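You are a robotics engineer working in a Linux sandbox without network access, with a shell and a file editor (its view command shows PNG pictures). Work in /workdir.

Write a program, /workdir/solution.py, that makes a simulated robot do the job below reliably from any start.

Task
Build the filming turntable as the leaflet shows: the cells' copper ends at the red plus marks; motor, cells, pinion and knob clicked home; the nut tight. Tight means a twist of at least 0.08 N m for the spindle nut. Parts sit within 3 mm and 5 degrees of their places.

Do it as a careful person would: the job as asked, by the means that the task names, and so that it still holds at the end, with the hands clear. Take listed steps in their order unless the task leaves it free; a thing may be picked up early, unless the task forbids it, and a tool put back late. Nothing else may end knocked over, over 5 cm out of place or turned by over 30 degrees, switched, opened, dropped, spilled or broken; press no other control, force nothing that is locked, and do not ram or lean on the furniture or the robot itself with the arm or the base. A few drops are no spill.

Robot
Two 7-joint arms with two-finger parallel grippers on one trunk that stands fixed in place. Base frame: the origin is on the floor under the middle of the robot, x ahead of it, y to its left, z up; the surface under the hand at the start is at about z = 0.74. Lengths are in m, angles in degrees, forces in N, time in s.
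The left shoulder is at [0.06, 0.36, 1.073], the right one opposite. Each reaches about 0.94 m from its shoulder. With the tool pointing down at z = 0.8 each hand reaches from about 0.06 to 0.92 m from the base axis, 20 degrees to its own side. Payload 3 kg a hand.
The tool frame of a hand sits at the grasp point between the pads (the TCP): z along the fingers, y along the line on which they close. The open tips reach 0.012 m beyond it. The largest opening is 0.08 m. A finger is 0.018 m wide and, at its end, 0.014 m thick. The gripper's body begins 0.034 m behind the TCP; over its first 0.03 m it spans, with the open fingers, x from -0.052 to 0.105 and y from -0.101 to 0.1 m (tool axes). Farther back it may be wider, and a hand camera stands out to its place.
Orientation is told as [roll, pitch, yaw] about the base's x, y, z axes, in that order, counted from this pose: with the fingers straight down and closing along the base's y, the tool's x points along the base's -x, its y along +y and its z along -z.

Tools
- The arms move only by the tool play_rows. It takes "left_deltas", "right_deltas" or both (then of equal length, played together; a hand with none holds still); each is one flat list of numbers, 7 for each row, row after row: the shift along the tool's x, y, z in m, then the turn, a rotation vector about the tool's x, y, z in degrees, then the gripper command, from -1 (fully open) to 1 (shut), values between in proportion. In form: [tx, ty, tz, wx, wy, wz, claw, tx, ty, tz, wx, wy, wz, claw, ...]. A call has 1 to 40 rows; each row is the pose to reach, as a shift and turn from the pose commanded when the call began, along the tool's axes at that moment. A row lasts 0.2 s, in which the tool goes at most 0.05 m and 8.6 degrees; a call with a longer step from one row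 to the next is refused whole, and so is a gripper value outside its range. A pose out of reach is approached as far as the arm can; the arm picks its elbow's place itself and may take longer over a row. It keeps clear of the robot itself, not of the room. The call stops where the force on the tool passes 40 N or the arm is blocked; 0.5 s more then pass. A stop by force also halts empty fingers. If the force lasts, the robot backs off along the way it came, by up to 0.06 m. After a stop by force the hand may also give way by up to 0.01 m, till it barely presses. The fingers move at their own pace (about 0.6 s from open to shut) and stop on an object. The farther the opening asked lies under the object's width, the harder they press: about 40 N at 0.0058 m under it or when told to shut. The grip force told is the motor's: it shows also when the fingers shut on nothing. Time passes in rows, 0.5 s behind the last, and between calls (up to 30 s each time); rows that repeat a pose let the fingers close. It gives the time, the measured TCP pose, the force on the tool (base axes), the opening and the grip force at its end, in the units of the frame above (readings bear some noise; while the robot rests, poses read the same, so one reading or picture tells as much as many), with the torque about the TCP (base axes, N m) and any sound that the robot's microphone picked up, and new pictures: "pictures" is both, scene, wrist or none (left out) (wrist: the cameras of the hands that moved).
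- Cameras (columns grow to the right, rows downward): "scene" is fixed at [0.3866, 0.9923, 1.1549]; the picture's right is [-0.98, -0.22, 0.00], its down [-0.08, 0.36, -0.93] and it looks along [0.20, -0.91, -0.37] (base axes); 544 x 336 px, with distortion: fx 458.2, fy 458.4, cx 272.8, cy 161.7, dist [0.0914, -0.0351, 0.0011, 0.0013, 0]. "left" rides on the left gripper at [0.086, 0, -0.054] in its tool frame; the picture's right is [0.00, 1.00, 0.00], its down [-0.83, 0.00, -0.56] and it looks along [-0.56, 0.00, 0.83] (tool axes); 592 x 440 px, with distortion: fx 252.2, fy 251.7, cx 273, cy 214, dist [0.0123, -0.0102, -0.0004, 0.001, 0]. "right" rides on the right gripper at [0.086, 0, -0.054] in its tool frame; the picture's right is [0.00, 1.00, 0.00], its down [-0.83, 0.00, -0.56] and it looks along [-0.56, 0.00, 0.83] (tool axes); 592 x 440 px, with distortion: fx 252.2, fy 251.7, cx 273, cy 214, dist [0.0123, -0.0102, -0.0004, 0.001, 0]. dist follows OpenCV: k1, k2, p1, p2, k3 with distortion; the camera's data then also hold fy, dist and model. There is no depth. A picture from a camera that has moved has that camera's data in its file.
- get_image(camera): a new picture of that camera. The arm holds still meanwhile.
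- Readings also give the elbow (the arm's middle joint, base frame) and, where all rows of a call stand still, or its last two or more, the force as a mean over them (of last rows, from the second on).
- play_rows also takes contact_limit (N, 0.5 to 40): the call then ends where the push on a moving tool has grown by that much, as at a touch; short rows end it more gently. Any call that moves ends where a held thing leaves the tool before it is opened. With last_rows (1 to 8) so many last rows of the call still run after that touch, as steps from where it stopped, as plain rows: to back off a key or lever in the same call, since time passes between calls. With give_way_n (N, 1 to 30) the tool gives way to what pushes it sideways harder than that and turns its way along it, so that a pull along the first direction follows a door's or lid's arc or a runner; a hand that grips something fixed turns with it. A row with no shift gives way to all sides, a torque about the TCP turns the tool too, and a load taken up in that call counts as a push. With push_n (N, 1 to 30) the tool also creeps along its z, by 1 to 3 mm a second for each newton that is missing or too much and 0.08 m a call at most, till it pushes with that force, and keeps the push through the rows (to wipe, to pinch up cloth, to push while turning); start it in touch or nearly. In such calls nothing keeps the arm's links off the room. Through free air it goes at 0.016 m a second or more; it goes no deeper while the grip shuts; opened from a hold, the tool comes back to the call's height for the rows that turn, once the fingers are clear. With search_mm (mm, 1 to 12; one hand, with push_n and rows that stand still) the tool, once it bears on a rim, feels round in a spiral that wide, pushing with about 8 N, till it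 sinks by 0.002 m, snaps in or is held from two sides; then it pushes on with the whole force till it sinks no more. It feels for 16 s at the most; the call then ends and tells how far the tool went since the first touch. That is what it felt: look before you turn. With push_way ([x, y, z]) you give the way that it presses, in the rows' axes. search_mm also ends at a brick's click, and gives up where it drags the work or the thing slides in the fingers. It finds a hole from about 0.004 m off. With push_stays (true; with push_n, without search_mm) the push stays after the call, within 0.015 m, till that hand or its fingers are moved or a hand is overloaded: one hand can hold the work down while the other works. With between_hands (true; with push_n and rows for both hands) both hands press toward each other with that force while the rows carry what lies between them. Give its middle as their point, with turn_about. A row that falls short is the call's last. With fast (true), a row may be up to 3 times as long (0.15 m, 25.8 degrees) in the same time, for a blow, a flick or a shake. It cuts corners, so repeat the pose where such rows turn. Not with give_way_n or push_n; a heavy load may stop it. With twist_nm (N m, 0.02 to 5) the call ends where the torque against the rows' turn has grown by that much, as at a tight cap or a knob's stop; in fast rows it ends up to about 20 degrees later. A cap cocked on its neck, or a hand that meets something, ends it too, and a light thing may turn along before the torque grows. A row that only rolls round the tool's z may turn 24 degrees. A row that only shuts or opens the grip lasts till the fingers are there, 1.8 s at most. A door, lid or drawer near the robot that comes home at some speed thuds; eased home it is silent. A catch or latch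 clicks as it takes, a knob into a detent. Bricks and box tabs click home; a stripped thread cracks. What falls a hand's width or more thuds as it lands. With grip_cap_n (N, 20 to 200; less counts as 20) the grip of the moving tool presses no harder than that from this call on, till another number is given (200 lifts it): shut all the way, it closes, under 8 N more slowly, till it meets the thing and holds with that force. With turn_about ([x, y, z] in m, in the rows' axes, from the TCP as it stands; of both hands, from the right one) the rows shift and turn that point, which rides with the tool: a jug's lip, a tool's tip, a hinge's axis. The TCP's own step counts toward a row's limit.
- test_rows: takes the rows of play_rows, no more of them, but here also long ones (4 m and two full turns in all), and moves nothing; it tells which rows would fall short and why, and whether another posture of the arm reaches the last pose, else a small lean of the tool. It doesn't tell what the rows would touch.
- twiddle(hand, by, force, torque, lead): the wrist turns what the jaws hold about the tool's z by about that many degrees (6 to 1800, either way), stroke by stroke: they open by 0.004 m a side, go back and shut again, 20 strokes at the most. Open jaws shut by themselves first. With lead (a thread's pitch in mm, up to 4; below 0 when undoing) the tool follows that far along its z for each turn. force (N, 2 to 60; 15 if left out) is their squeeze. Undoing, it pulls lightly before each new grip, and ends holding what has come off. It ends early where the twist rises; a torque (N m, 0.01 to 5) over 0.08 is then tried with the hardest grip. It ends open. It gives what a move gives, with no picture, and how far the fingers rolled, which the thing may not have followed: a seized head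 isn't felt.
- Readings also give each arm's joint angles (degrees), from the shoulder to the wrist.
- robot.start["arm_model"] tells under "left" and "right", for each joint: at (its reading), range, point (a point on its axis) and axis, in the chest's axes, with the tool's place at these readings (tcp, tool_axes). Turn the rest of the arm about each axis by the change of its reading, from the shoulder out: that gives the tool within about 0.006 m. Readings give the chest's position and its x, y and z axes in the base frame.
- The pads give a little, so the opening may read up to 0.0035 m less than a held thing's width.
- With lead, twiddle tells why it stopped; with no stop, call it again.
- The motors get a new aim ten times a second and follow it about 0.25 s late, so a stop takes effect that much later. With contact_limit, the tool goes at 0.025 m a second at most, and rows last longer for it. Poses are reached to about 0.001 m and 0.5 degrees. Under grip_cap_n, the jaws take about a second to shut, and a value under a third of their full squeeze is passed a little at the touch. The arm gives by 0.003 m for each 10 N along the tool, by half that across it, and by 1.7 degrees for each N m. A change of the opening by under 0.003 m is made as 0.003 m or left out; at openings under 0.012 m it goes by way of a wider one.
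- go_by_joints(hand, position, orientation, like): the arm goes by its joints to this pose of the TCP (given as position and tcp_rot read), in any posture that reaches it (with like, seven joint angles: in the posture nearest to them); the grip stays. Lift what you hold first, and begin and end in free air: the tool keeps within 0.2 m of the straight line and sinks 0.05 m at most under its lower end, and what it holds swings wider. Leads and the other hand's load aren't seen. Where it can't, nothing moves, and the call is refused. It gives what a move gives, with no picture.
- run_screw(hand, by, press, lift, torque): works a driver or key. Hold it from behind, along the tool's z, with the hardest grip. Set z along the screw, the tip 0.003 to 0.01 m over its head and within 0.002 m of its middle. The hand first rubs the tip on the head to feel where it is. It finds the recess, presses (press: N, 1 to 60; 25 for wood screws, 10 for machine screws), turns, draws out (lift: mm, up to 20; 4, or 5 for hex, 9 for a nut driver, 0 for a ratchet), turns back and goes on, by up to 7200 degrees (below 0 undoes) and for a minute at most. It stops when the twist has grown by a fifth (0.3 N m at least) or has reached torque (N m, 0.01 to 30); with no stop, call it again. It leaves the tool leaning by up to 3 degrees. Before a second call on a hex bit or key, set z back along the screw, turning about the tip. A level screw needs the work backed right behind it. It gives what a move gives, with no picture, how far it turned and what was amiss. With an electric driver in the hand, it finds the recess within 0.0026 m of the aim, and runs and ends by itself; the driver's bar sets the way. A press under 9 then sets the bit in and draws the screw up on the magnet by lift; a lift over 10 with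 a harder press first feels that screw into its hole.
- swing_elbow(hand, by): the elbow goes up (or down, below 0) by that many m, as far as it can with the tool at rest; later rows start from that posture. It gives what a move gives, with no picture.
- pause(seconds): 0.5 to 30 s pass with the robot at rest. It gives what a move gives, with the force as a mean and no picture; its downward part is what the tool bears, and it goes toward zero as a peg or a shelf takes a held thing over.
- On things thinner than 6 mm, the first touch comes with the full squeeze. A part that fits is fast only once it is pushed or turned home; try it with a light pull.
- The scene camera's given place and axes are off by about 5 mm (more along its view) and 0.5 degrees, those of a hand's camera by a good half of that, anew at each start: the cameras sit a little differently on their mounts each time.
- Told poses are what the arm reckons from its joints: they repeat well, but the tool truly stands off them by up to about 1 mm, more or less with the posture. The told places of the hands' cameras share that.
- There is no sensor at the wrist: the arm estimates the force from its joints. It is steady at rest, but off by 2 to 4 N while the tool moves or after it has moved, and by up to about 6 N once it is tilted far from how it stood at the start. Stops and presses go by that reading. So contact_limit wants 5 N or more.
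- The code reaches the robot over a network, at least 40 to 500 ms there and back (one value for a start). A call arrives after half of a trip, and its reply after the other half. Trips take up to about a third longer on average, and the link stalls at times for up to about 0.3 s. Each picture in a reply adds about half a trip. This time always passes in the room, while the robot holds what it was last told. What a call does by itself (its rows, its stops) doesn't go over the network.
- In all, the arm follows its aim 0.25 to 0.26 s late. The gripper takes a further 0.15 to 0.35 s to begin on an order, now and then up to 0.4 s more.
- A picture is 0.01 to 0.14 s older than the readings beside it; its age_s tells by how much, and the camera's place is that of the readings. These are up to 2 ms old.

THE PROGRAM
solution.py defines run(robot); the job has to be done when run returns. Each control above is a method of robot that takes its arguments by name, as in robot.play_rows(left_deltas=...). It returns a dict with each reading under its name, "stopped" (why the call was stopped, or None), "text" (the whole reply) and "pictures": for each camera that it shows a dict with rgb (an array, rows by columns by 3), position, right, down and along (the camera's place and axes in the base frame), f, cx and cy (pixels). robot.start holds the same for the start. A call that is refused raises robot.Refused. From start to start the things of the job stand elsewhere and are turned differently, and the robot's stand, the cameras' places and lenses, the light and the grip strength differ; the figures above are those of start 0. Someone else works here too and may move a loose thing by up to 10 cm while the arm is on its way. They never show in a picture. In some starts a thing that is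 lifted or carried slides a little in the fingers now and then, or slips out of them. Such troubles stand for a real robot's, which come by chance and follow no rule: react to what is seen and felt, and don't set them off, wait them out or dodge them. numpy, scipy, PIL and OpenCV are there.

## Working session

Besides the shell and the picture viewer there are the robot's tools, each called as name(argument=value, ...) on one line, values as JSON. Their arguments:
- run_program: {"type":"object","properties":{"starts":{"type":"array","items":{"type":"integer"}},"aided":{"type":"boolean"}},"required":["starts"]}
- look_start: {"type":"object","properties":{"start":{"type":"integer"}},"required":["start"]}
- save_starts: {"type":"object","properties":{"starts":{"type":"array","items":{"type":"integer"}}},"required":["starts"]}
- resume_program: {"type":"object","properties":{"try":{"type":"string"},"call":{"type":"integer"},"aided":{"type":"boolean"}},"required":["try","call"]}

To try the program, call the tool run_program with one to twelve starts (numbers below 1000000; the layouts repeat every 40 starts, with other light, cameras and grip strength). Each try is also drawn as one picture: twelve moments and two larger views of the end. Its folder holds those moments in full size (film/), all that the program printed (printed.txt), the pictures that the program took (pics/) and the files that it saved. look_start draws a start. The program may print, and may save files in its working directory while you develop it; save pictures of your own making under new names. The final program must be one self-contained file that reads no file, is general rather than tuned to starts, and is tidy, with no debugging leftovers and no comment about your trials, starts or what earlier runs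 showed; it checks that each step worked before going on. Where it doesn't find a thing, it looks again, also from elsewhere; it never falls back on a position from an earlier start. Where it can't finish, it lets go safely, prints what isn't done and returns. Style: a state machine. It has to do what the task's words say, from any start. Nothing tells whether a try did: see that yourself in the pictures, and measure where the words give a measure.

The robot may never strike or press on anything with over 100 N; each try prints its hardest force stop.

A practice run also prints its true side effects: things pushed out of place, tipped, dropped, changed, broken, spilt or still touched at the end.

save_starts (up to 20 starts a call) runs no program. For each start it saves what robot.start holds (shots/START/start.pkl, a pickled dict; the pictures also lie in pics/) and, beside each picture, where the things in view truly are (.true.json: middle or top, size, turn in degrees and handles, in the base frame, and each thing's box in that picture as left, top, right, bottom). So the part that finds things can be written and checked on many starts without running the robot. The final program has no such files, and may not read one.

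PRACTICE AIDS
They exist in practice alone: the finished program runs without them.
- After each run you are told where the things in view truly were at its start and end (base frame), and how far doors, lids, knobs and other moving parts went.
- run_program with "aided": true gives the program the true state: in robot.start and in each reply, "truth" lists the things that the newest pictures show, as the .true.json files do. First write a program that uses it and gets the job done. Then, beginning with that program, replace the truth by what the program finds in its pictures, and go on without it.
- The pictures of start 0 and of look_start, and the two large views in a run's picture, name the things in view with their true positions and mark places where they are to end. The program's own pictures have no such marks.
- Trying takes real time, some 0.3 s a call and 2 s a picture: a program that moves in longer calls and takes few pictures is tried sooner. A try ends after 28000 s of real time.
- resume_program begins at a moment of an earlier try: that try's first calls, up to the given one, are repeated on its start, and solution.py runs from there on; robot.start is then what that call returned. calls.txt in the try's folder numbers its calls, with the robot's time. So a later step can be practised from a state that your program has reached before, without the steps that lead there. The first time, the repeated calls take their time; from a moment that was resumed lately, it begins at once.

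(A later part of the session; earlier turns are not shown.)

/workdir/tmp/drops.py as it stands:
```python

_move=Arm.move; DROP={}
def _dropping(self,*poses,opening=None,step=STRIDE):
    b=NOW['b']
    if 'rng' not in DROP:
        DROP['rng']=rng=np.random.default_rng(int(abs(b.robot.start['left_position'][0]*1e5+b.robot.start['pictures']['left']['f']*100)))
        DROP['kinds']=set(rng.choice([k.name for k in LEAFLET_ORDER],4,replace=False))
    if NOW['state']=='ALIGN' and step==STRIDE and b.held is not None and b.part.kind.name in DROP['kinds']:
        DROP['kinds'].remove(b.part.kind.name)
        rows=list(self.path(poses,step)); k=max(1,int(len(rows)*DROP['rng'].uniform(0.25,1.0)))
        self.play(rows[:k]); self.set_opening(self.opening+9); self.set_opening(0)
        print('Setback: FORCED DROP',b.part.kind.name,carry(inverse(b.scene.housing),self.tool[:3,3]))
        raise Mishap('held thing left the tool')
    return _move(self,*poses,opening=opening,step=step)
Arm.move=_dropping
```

```bash
cd /workdir; grep -A22 "FORCED DROP cell" runs/033_start93/trace.txt | cut -c1-210; echo; grep -B8 -A5 "passed its limit at 40 N (the readings are from after the stop)$" runs/033_start86/trace.txt | cut -c1-210; grep "LOCATE" runs/033_start{76,83,86}/trace.txt | grep -v motor | awk '{print}' | cut -c14-170 | grep "76.*knob\|83.*roller\|86.*pinion" | head -40
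```

```text
Setback: FORCED DROP cell [-45.1 -47.6 108.2]
 222 c132 ALIGN cell MISHAP at [578.9  47.9 856.5] elbow [ 263.9  293.9 1318.9]
Setback: held thing left the tool
 223 c133 RECOVER cell 
 249 c153 SURVEY cell H [625.4  96.8 747.3] yaw -0.2 board [654.6  97.4] pla[715 458] pli[765 -90] lar[ 632 -257] cel[497 227] cel[611  70] sma[ 481 -113] rol[743 164] rol[751  82] rol[650 262] pin[621 -54] nut
        errors pla 1 pli 2 lar 2 cel 2 cel 3 sma 4 rol 2 rol 3 rol 2 pin 1 nut 1 kno 1
 262 c158 LOCATE cell [609.6  69.1 761.2] tilt 90 yaw 172  err [-1.4  0.1  0.2] true tilt 27 yaw 172.0
 262 c158 PLAN cell right cost 9.2 lean 5/5 STAGE w 14 in hand [-11.    0.    7.5]
       {'contact_limit': 6}  F [ 1.9 -2.9 -0.2] w 22.2 touch
Setback: the fingers did not get down beside the cell
 278 c164 PICK cell 
 290 c171 LOCATE cell [496.7 226.9 754.6] tilt 90 yaw 59  err [ 0.7  0.9 -0.4] true tilt 9 yaw 60.0
 290 c171 PLAN cell left cost 5.3 lean 0/0 STAGE w 14 in hand [0.  0.  6.5]
       {'contact_limit': 6}  F [-1.2 -0.4  2.5] w 22.5 
 304 c179 PICK cell held [0.1 0.  5.5] pitch 0.5 w 13.2 true [-1.4 -0.3  6.2]
       {'contact_limit': 6}  rise 0.6 F [-1.5 -0.8  1. ] w 13.2 touch
 316 c185 SET_DOWN cell 
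 321 c189 LOCATE cell [539.4 -59.2 755.5] tilt 90 yaw -0  err [0.4 0.8 0.5] true tilt 9 yaw 0.0
 321 c189 PLAN cell left cost 4.3 lean 15/15 seat w 14 in hand [0. 0. 8.]
       {'contact_limit': 6}  F [-1.3 -0.9  1.8] w 22.2 
 336 c197 PICK cell held [-0.1  0.   8.1] pitch 0.3 w 12.9 true [-0.6 -0.6  8.9]
 348 c205 ALIGN cell held [-0.1  0.   8.9] pitch 0.3 w 13.2 true [0.3 0.6 8.4] H [616.7  99.6 748.1] yaw 0.2 q 0.31 true [616.  98.] 0.0 REL [-1.8 -1.3  1. ] tilt 4
       {'contact_limit': 6}  rise 9.4 F [-1.2 -2.9  0.1] w 13.2 touch

 556 c292 LOCATE pinion [646.1 -47.3 762.2] tilt 89 yaw -14  err [ 0.1 -0.3  0.2] true tilt 90 yaw -104.0
Setback: no way to take the pinion
 556 c292 PLAN pinion 
 569 c298 LOCATE pinion [646.2 -47.3 762.6] tilt 88 yaw 164  err [ 0.2 -0.3  0.6] true tilt 90 yaw -104.0
Setback: no way to take the pinion
 569 c298 PLAN pinion 
 591 c307 LOCATE pinion [645.3 -49.4 762.7] tilt 89 yaw 166  err [-0.7 -2.4  0.7] true tilt 90 yaw -104.0
 600 c310 PLAN pinion right cost 23.8 lean 11/10 STAGE w 17 in hand [0.  0.  6.5]
       {}  F [ 0.1 -2.6 -1.5] w 25.5 the force on the tool passed its limit at 40 N (the readings are from after the stop)
 611 c315 PICK pinion MISHAP at [647.2 -49.2 811.1] elbow [ 327.1 -272.1 1239.9]
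Setback: the right hand did not get there: stopped in row 5 (right hand): the force on the tool passed its limit at 40 N (the readings are from after the stop); the commanded pose is now the measured one
 613 c316 RECOVER pinion 
 643 c336 SURVEY pinion H [654. -60. 748.] yaw 0.0 board [654.  -56.7] pla[711 297] pli[ 757 -259] lar[ 663 -431] sma[ 528 -210] rol[796 150] rol[787 -13] rol[767 -73] pin[677 -53] nut[ 646 -358] kno[ 569 -400]
        errors pla 6 pli 1 lar 3 sma 1 rol 2 rol 2 rol 2 pin 2 nut 1 kno 1
t76/trace.txt: 656 c406 LOCATE knob [ 558.5 -268.7  756.4] tilt 0 yaw 0  err [ 0.5 -0.7  0.4] true tilt 0 yaw -123.0
t76/trace.txt: 707 c441 LOCATE knob [614.3 471.5 753.9] tilt 116 yaw 152  err [ 58.3 427.5  -8.1] true tilt 180 yaw -52.0
t76/trace.txt: 713 c445 LOCATE knob [615.2 473.2 746.4] tilt 94 yaw 147  err [ 59.2 429.2 -15.6] true tilt 180 yaw -52.0
t76/trace.txt: 725 c451 LOCATE knob [629.6 484.1 747.4] tilt 99 yaw 139  err [ 73.6 440.1 -14.6] true tilt 180 yaw -52.0
t76/trace.txt: 735 c456 LOCATE knob [621.  475.5 752.1] tilt 69 yaw 137  err [ 65.  431.5  -9.9] true tilt 180 yaw -52.0
t76/trace.txt: 769 c481 LOCATE knob [ 734.6 -181.6  755.8] tilt 158 yaw -78  err [ 178.6 -225.6   -6.2] true tilt 180 yaw -52.0
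t76/trace.txt: 777 c486 LOCATE knob [ 734.6 -181.6  755.8] tilt 158 yaw -78  err [ 178.6 -225.6   -6.2] true tilt 180 yaw -52.0
t76/trace.txt: 814 c511 LOCATE knob [557.   45.  761.4] tilt 175 yaw -110  err [ 1.   1.  -0.6] true tilt 180 yaw -52.0
t76/trace.txt: 829 c517 LOCATE knob [552.4  45.  764.9] tilt 120 yaw -176  err [-3.6  1.   2.9] true tilt 180 yaw -52.0
t76/trace.txt: 838 c521 LOCATE knob [557.   44.9 761.9] tilt 178 yaw -127  err [ 1.   0.9 -0.1] true tilt 180 yaw -52.0
t76/trace.txt: 858 c531 LOCATE knob [556.6  43.5 762.1] tilt 180 yaw -72  err [ 0.6 -0.5  0.1] true tilt 180 yaw -52.0
t76/trace.txt: 897 c556 LOCATE knob [508.1  59.3 757.9] tilt 0 yaw 0  err [-47.9  15.3  -4.1] true tilt 180 yaw -52.0
t76/trace.txt: 935 c582 LOCATE knob [596.7 446.7 761.9] tilt 0 yaw 0  err [ 40.7 402.7  -0.1] true tilt 180 yaw -52.0
t76/trace.txt: 970 c607 LOCATE knob [538.   36.9 776.6] tilt 118 yaw -177  err [-18.   -7.1  14.6] true tilt 180 yaw -52.0
t76/trace.txt: 979 c612 LOCATE knob [556.4  43.5 761.9] tilt 177 yaw 113  err [ 0.4 -0.5 -0.1] true tilt 180 yaw -52.0
t83/trace.txt: 451 c280 LOCATE roller [819.6  44.6 756. ] tilt 90 yaw -62  err [ 0.6  2.6 -0. ] true tilt 0 yaw -61.0
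t83/trace.txt: 481 c297 LOCATE roller [580.9 -79.7 755.9] tilt 90 yaw -175  err [ 0.9  2.3 -0.1] true tilt 0 yaw 4.0
t83/trace.txt: 540 c335 LOCATE roller [776.6 250.9 756.2] tilt 90 yaw 162  err [0.6 2.9 0.2] true tilt 0 yaw 160.0
t83/trace.txt: 576 c358 LOCATE roller [682.4 201.9 756.1] tilt 90 yaw -29  err [0.4 2.9 0.1] true tilt 0 yaw -28.0
t83/trace.txt: 610 c378 LOCATE roller [580.  -79.6 756. ] tilt 90 yaw -120  err [ 1.   2.4 -0. ] true tilt 0 yaw 60.0
t83/trace.txt: 660 c408 LOCATE roller [636.6  17.8 762.1] tilt 90 yaw -162  err [0.6 2.8 0.1] true tilt 113 yaw 18.0
t83/trace.txt: 676 c413 LOCATE roller [636.6  17.8 761.9] tilt 90 yaw -162  err [ 0.6  2.8 -0.1] true tilt 113 yaw 18.0
t83/trace.txt: 698 c422 LOCATE roller [635.8  15.  761.7] tilt 90 yaw -163  err [-0.2  0.  -0.3] true tilt 113 yaw 18.0
t83/trace.txt: 711 c426 LOCATE roller [636.1  14.8 762.1] tilt 90 yaw -162  err [ 0.1 -0.2  0.1] true tilt 113 yaw 18.0
t83/trace.txt: 757 c453 LOCATE roller [636.6  17.9 762.1] tilt 90 yaw -162  err [0.6 2.9 0.1] true tilt 113 yaw 18.0
t83/trace.txt: 773 c458 LOCATE roller [636.5  17.6 761.8] tilt 90 yaw 18  err [ 0.5  2.6 -0.2] true tilt 113 yaw 18.0
t83/trace.txt: 796 c467 LOCATE roller [635.8  14.8 761.8] tilt 90 yaw -163  err [-0.2 -0.2 -0.2] true tilt 113 yaw 18.0
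t83/trace.txt: 808 c471 LOCATE roller [636.   15.  761.7] tilt 90 yaw -162  err [ 0.  -0.  -0.3] true tilt 113 yaw 18.0
t83/trace.txt: 853 c498 LOCATE roller [632.2  49.5 763.3] tilt 90 yaw 0  err [-3.8 34.5  1.3] true tilt 113 yaw 18.0
t83/trace.txt: 897 c527 LOCATE roller [720.8  47.5 763.5] tilt 90 yaw -86  err [ 45.8 -69.5 -14.5] true tilt 0 yaw 90.0
t83/trace.txt: 912 c533 LOCATE roller [720.8  47.5 763.5] tilt 90 yaw -86  err [ 45.8 -69.5 -14.5] true tilt 0 yaw 90.0
t83/trace.txt: 945 c557 LOCATE roller [ 562.  -274.7  764.1] tilt 90 yaw 75  err [ -53.  -285.7  -13.9] true tilt 0 yaw -150.0
t83/trace.txt: 984 c584 LOCATE roller [636.6  17.9 761.8] tilt 90 yaw -162  err [ 0.6  2.9 -0.2] true tilt 113 yaw 18.0
t83/trace.txt:1001 c589 LOCATE roller [636.6  17.7 761.9] tilt 90 yaw 19  err [ 0.6  2.7 -0.1] true tilt 113 yaw 18.0
t83/trace.txt:1024 c598 LOCATE roller [636.1  14.7 762. ] tilt 90 yaw -162  err [ 0.1 -0.3  0. ] true tilt 113 yaw 18.0
t86/trace.txt: 297 c156 LOCATE pinion [ 619.3 -205.   759.6] tilt 0 yaw 0  err [-0.7  0.   0.6] true tilt 0 yaw -90.0
t86/trace.txt: 359 c192 LOCATE pinion [645.  -49.6 762.5] tilt 89 yaw 166  err [-1.  -2.6  0.5] true tilt 90 yaw -104.0
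t86/trace.txt: 370 c197 LOCATE pinion [645.3 -49.3 762.4] tilt 90 yaw 166  err [-0.7 -2.3  0.4] true tilt 90 yaw -104.0
t86/trace.txt: 388 c205 LOCATE pinion [646.8 -47.7 763.1] tilt 84 yaw -17  err [ 0.8 -0.7  1.1] true tilt 90 yaw -104.0
t86/trace.txt: 401 c211 LOCATE pinion [646.1 -47.6 762.4] tilt 89 yaw -13  err [ 0.1 -0.6  0.4] true tilt 90 yaw -104.0
```

```bash
cd /workdir && grep -B6 -A16 "passed its limit at 40 N (the readings are from after the stop)$" runs/033_start93/trace.txt | cut -c1-200; grep -A14 "FORCED DROP small" runs/033_start93/trace.txt | cut -c1-170; echo; grep -A8 "FORCED DROP" runs/033_start97/trace.txt | cut -c1-260;  grep "LOCATE" runs/033_start97/trace.txt | cut -c1-130
```

```text
       {'push_n': 8}  rise -0.2 F [-3.5 -0.3  6.1] w 13.2  heard: snap
       {'push_n': 4}  rise -0.2 F [-0.4  0.2  4.1] w 13.2 
 360 c211 PRESS cell 
 366 c216 CHECK cell  H [616.8 100.4 747.8] yaw -0.1 q 0.31 true [616.  99.] 0.0 | off [0.  0.4 0.6] ang 0.5 q 0.43 true off [-0.9 -1.4  0.2] tilt 4
 374 c220 LOCATE cell [603.4  78.8 761.3] tilt 90 yaw 171  err [0.4 0.8 0.3] true tilt 10 yaw 172.0
 374 c220 PLAN cell left cost 11.0 lean 10/10 STAGE w 14 in hand [-10.8   0.    9.9]
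       {}  F [-0.8 -0.7  1.7] w 22.2 the force on the tool passed its limit at 40 N (the readings are from after the stop)
 388 c224 PICK cell MISHAP at [592.8  81.8 806.9] elbow [ 236.   198.1 1296.2]
Setback: the left hand did not get there: stopped in row 5 (left hand): the force on the tool passed its limit at 40 N (the readings are from after the stop); the commanded pose is now the measured on
 389 c225 RECOVER cell 
 416 c245 SURVEY cell H [584. 106. 746.] yaw 3.0 board [654.6  97.4] pla[715 458] pli[765 -90] lar[ 631 -257] cel[575  84] sma[ 480 -113] rol[743 164] rol[750  82] rol[649 263] pin[619 -55] nut[ 728 -
        errors pla 1 pli 2 lar 2 cel 4 sma 3 rol 2 rol 2 rol 3 pin 1 nut 1 kno 1
 430 c250 LOCATE cell [572.7  82.7 760.9] tilt 90 yaw 174  err [-1.3 -0.3 -0.1] true tilt 9 yaw 174.0
 430 c250 PLAN cell right cost 11.1 lean 10/0 STAGE w 14 in hand [14.8  0.   9.1]
       {'contact_limit': 6}  F [ 1.9 -0.6 -0.5] w 22.2 
 449 c258 PICK cell held [15.2  0.   8.7] pitch -0.0 w 13.2 true [16.2 -0.4  9.2]
       {'contact_limit': 6}  rise -0.8 F [ 0.6 -0.2  1.2] w 13.2 
 464 c264 SET_DOWN cell 
 469 c268 LOCATE cell [580.4 -80.  755. ] tilt 90 yaw 20  err [-0.6  0.  -0. ] true tilt 9 yaw 20.0
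 478 c271 PLAN cell left cost 5.1 lean 15/15 seat w 14 in hand [0. 0. 8.]
       {'contact_limit': 6}  F [-1.5 -1.1  1.7] w 21.6 
 488 c277 PICK cell held [-0.   0.   8.2] pitch 0.0 w 12.9 true [ 1.4 -1.5  7.9]
 502 c286 ALIGN cell held [-0.   0.   9.6] pitch 0.0 w 12.9 true [1.8 0.6 8.6] H [583.4 106.7 748.1] yaw 1.8 q 0.30 true [583.  104.6] 2.0 REL [-3.5 -1.2  1.5] tilt 4
Setback: FORCED DROP small gear [ 64.1  13.6 111.4]
 605 c342 ALIGN small gear MISHAP at [645.8 120.7 859.1] elbow [ 279.9 -154.1 1197. ]
Setback: held thing left the tool
 606 c343 RECOVER small gear 
 632 c363 SURVEY small gear H [582.7 106.5 747. ] yaw 1.8 board [654.6  97.4] pla[715 458] pli[765 -89] lar[ 631 -256] sma[653 123] rol[743 164] rol[749  82] rol[650 262]
        errors pla 0 pli 2 lar 3 sma 2 rol 2 rol 2 rol 2 nut 2 kno 0
 641 c368 LOCATE small gear [652.8 122.6 760.4] tilt 0 yaw 0  err [0.8 1.6 0.4] true tilt 0 yaw 101.0
Setback: no way to take the small gear
 641 c368 PLAN small gear 
 650 c373 LOCATE small gear [652.9 122.2 759.4] tilt 0 yaw 0  err [ 0.9  1.2 -0.6] true tilt 0 yaw 101.0
Setback: no way to take the small gear
 650 c373 PLAN small gear 
 658 c377 LOCATE small gear [652.8 122.4 760. ] tilt 0 yaw 0  err [0.8 1.4 0. ] true tilt 0 yaw 101.0
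Setback: no way to take the small gear
 658 c377 PLAN small gear 

Setback: FORCED DROP motor [ 11.1  -3.7 113.9]
 114 c59 ALIGN motor MISHAP at [686.6  -8.1 861.9] elbow [ 302.  -221.9 1243.2]
Setback: held thing left the tool
 115 c60 RECOVER motor 
 142 c80 SURVEY motor H [674.6  -5.  747.6] yaw 0.0 board [704.5  -5. ] pla[767 348] pli[ 748 -214] lar[ 794 -329] cel[550 222] cel[597 209] sma[ 633 -128] rol[769 149] rol[807  69] rol[731 113] pin[ 670 -155] nut[ 829 -241] kno[ 624 -366] mot[675 -55]
        errors pla 1 pli 0 lar 0 cel 4 cel 5 sma 1 rol 1 rol 1 rol 1 pin 0 nut 1 kno 1 mot 131
 160 c87 LOCATE motor [673.9 -57.3 748.4] tilt 173 yaw 162  err [-194.1  141.7   -9.6] true tilt 137 yaw -99.0
Setback: no way to take the motor
 160 c87 PLAN motor 
  91 c49 LOCATE motor [ 582.  -148.3  761.1] tilt 0 yaw 0  err [ 0.  -0.3  0.1] true tilt 0 yaw 24.0
 160 c87 LOCATE motor [673.9 -57.3 748.4] tilt 173 yaw 162  err [-194.1  141.7   -9.6] true tilt 137 yaw -99.0
 174 c92 LOCATE nut [675.  -55.2 752.9] tilt 0 yaw 0  err [-154.   184.8   -1.1] true tilt 0 yaw 166.0
 189 c98 LOCATE nut [ 829.1 -240.1  754.6] tilt 0 yaw 0  err [ 0.1 -0.1  0.6] true tilt 0 yaw 166.0
 239 c125 LOCATE motor [749.7  -4.7 766.6] tilt 90 yaw 180  err [-118.3  194.3    8.6] true tilt 137 yaw -99.0
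 288 c152 LOCATE nut [740.1  29.7 779.7] tilt 64 yaw 13  err [-88.9 269.7  25.7] true tilt 0 yaw 166.0
 345 c183 LOCATE motor [261.3 406.7 761.9] tilt 0 yaw 0  err [-606.7  605.7    3.9] true tilt 137 yaw -99.0
 387 c208 LOCATE knob [754.  -13.  767.7] tilt 134 yaw 173  err [130.  353.   11.7] true tilt 0 yaw -69.0
 402 c215 LOCATE knob [ 624.2 -366.1  756.5] tilt 0 yaw 0  err [ 0.2 -0.1  0.5] true tilt 0 yaw -69.0
 447 c242 LOCATE knob [ 855.2 -399.1  742.3] tilt 117 yaw -90  err [231.2 -33.1 -13.7] true tilt 0 yaw -69.0
 498 c271 LOCATE motor [257.9 203.4 766.1] tilt 0 yaw 0  err [-610.1  402.4    8.1] true tilt 137 yaw -99.0
 541 c295 LOCATE motor [740.5  37.2 766.4] tilt 90 yaw -150  err [-127.5  236.2    8.4] true tilt 137 yaw -99.0
 586 c320 LOCATE motor [674.4 -51.2 749. ] tilt 141 yaw 95  err [-193.6  147.8   -9. ] true tilt 137 yaw -99.0
 600 c325 LOCATE nut [676.4 -55.3 754. ] tilt 0 yaw 0  err [-152.6  184.7   -0. ] true tilt 0 yaw 166.0
 647 c350 LOCATE motor MISHAP at [239.9 420.3 893. ] elbow [ 186.2  -97.1 1219.1]
```

View /workdir/runs/033_start97/film.png

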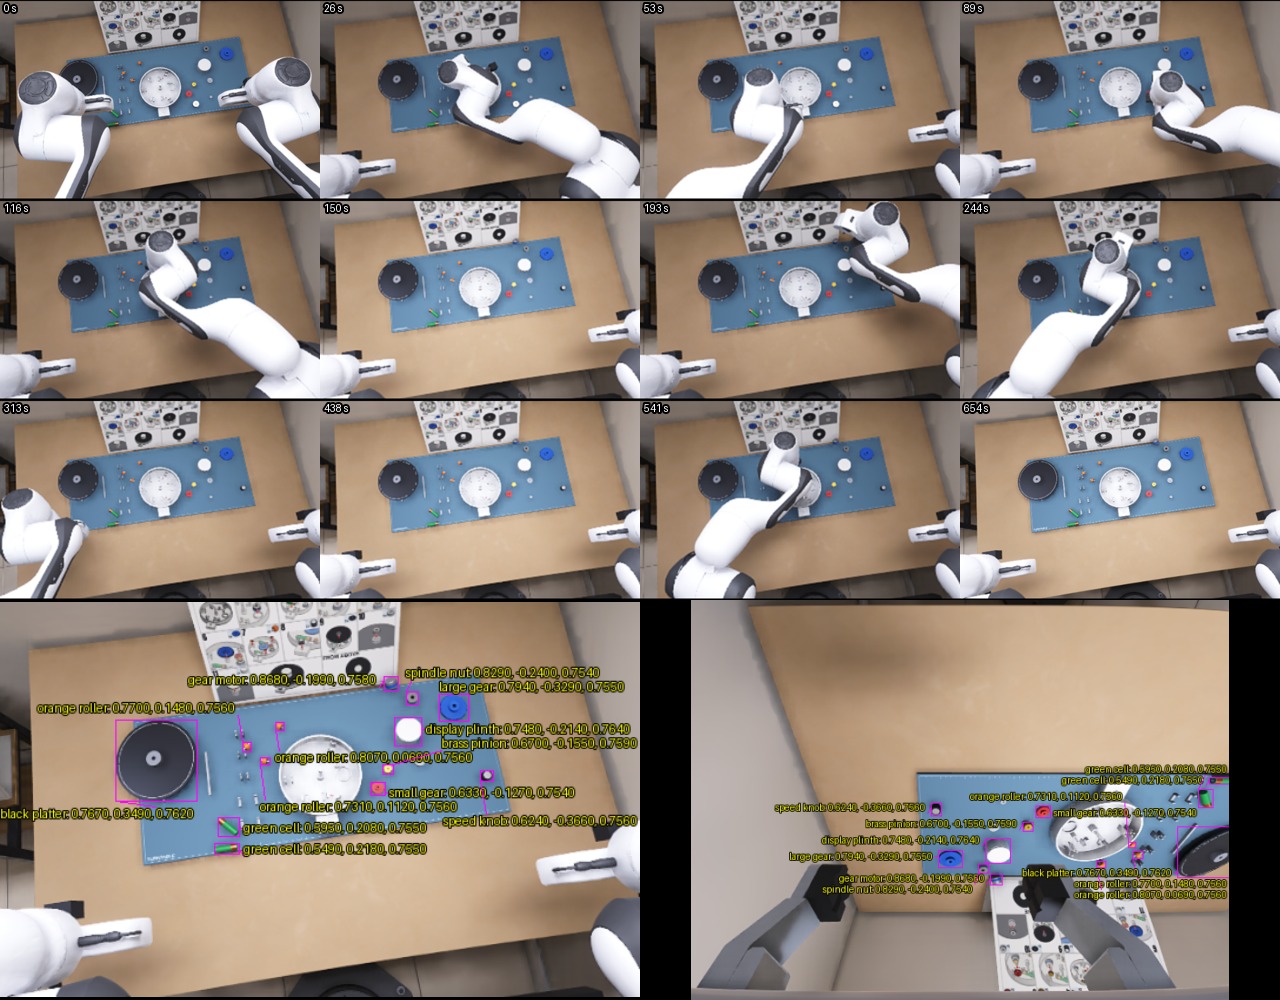

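```bash
cd /workdir && wc -l src/*.py && cp -r src tmp/src_033 && ls tmp dev
```

```text
  300 src/10_geometry.py
  143 src/20_kit.py
  204 src/30_vision.py
  242 src/35_find.py
  212 src/40_arm.py
  202 src/45_scene.py
  210 src/50_plan.py
  413 src/60_builder.py
 1926 total
dev:
build.sh
cal.py
collect.py
confuse.py
dims.py
elbow.py
exp.py
fit0.py
hold.py
ik.py
layouts.py
ld.py
lib0.py
lib1.py
log.py
meas.py
parts.py
plans.py
pr.sh
slides.py
sub.py
survey.py
tab.py
util.py
vis.py
why.py

tmp:
H.npy
a.png
a.py
b.png
chk.py
cover.py
drops.py
e.py
e1.py
e2.py
e22.py
ed.py
elb.py
fakepop.py
i1.py
i2.py
inside.py
k1.py
locq.pkl
locq.py
p1.txt
p2.txt
plus.py
plus2.py
plus_all.png
poses.pkl
presslab.py
pushes.py
relx.pkl
relx.py
relx2.py
relx3.py
scenes0.png
scenes1.png
slides2.py
slips.py
src_021
src_023
src_028
src_033
stop.py
v1.py
v2.py
v3.py
w1.py
x006.npy
x007.npy
```

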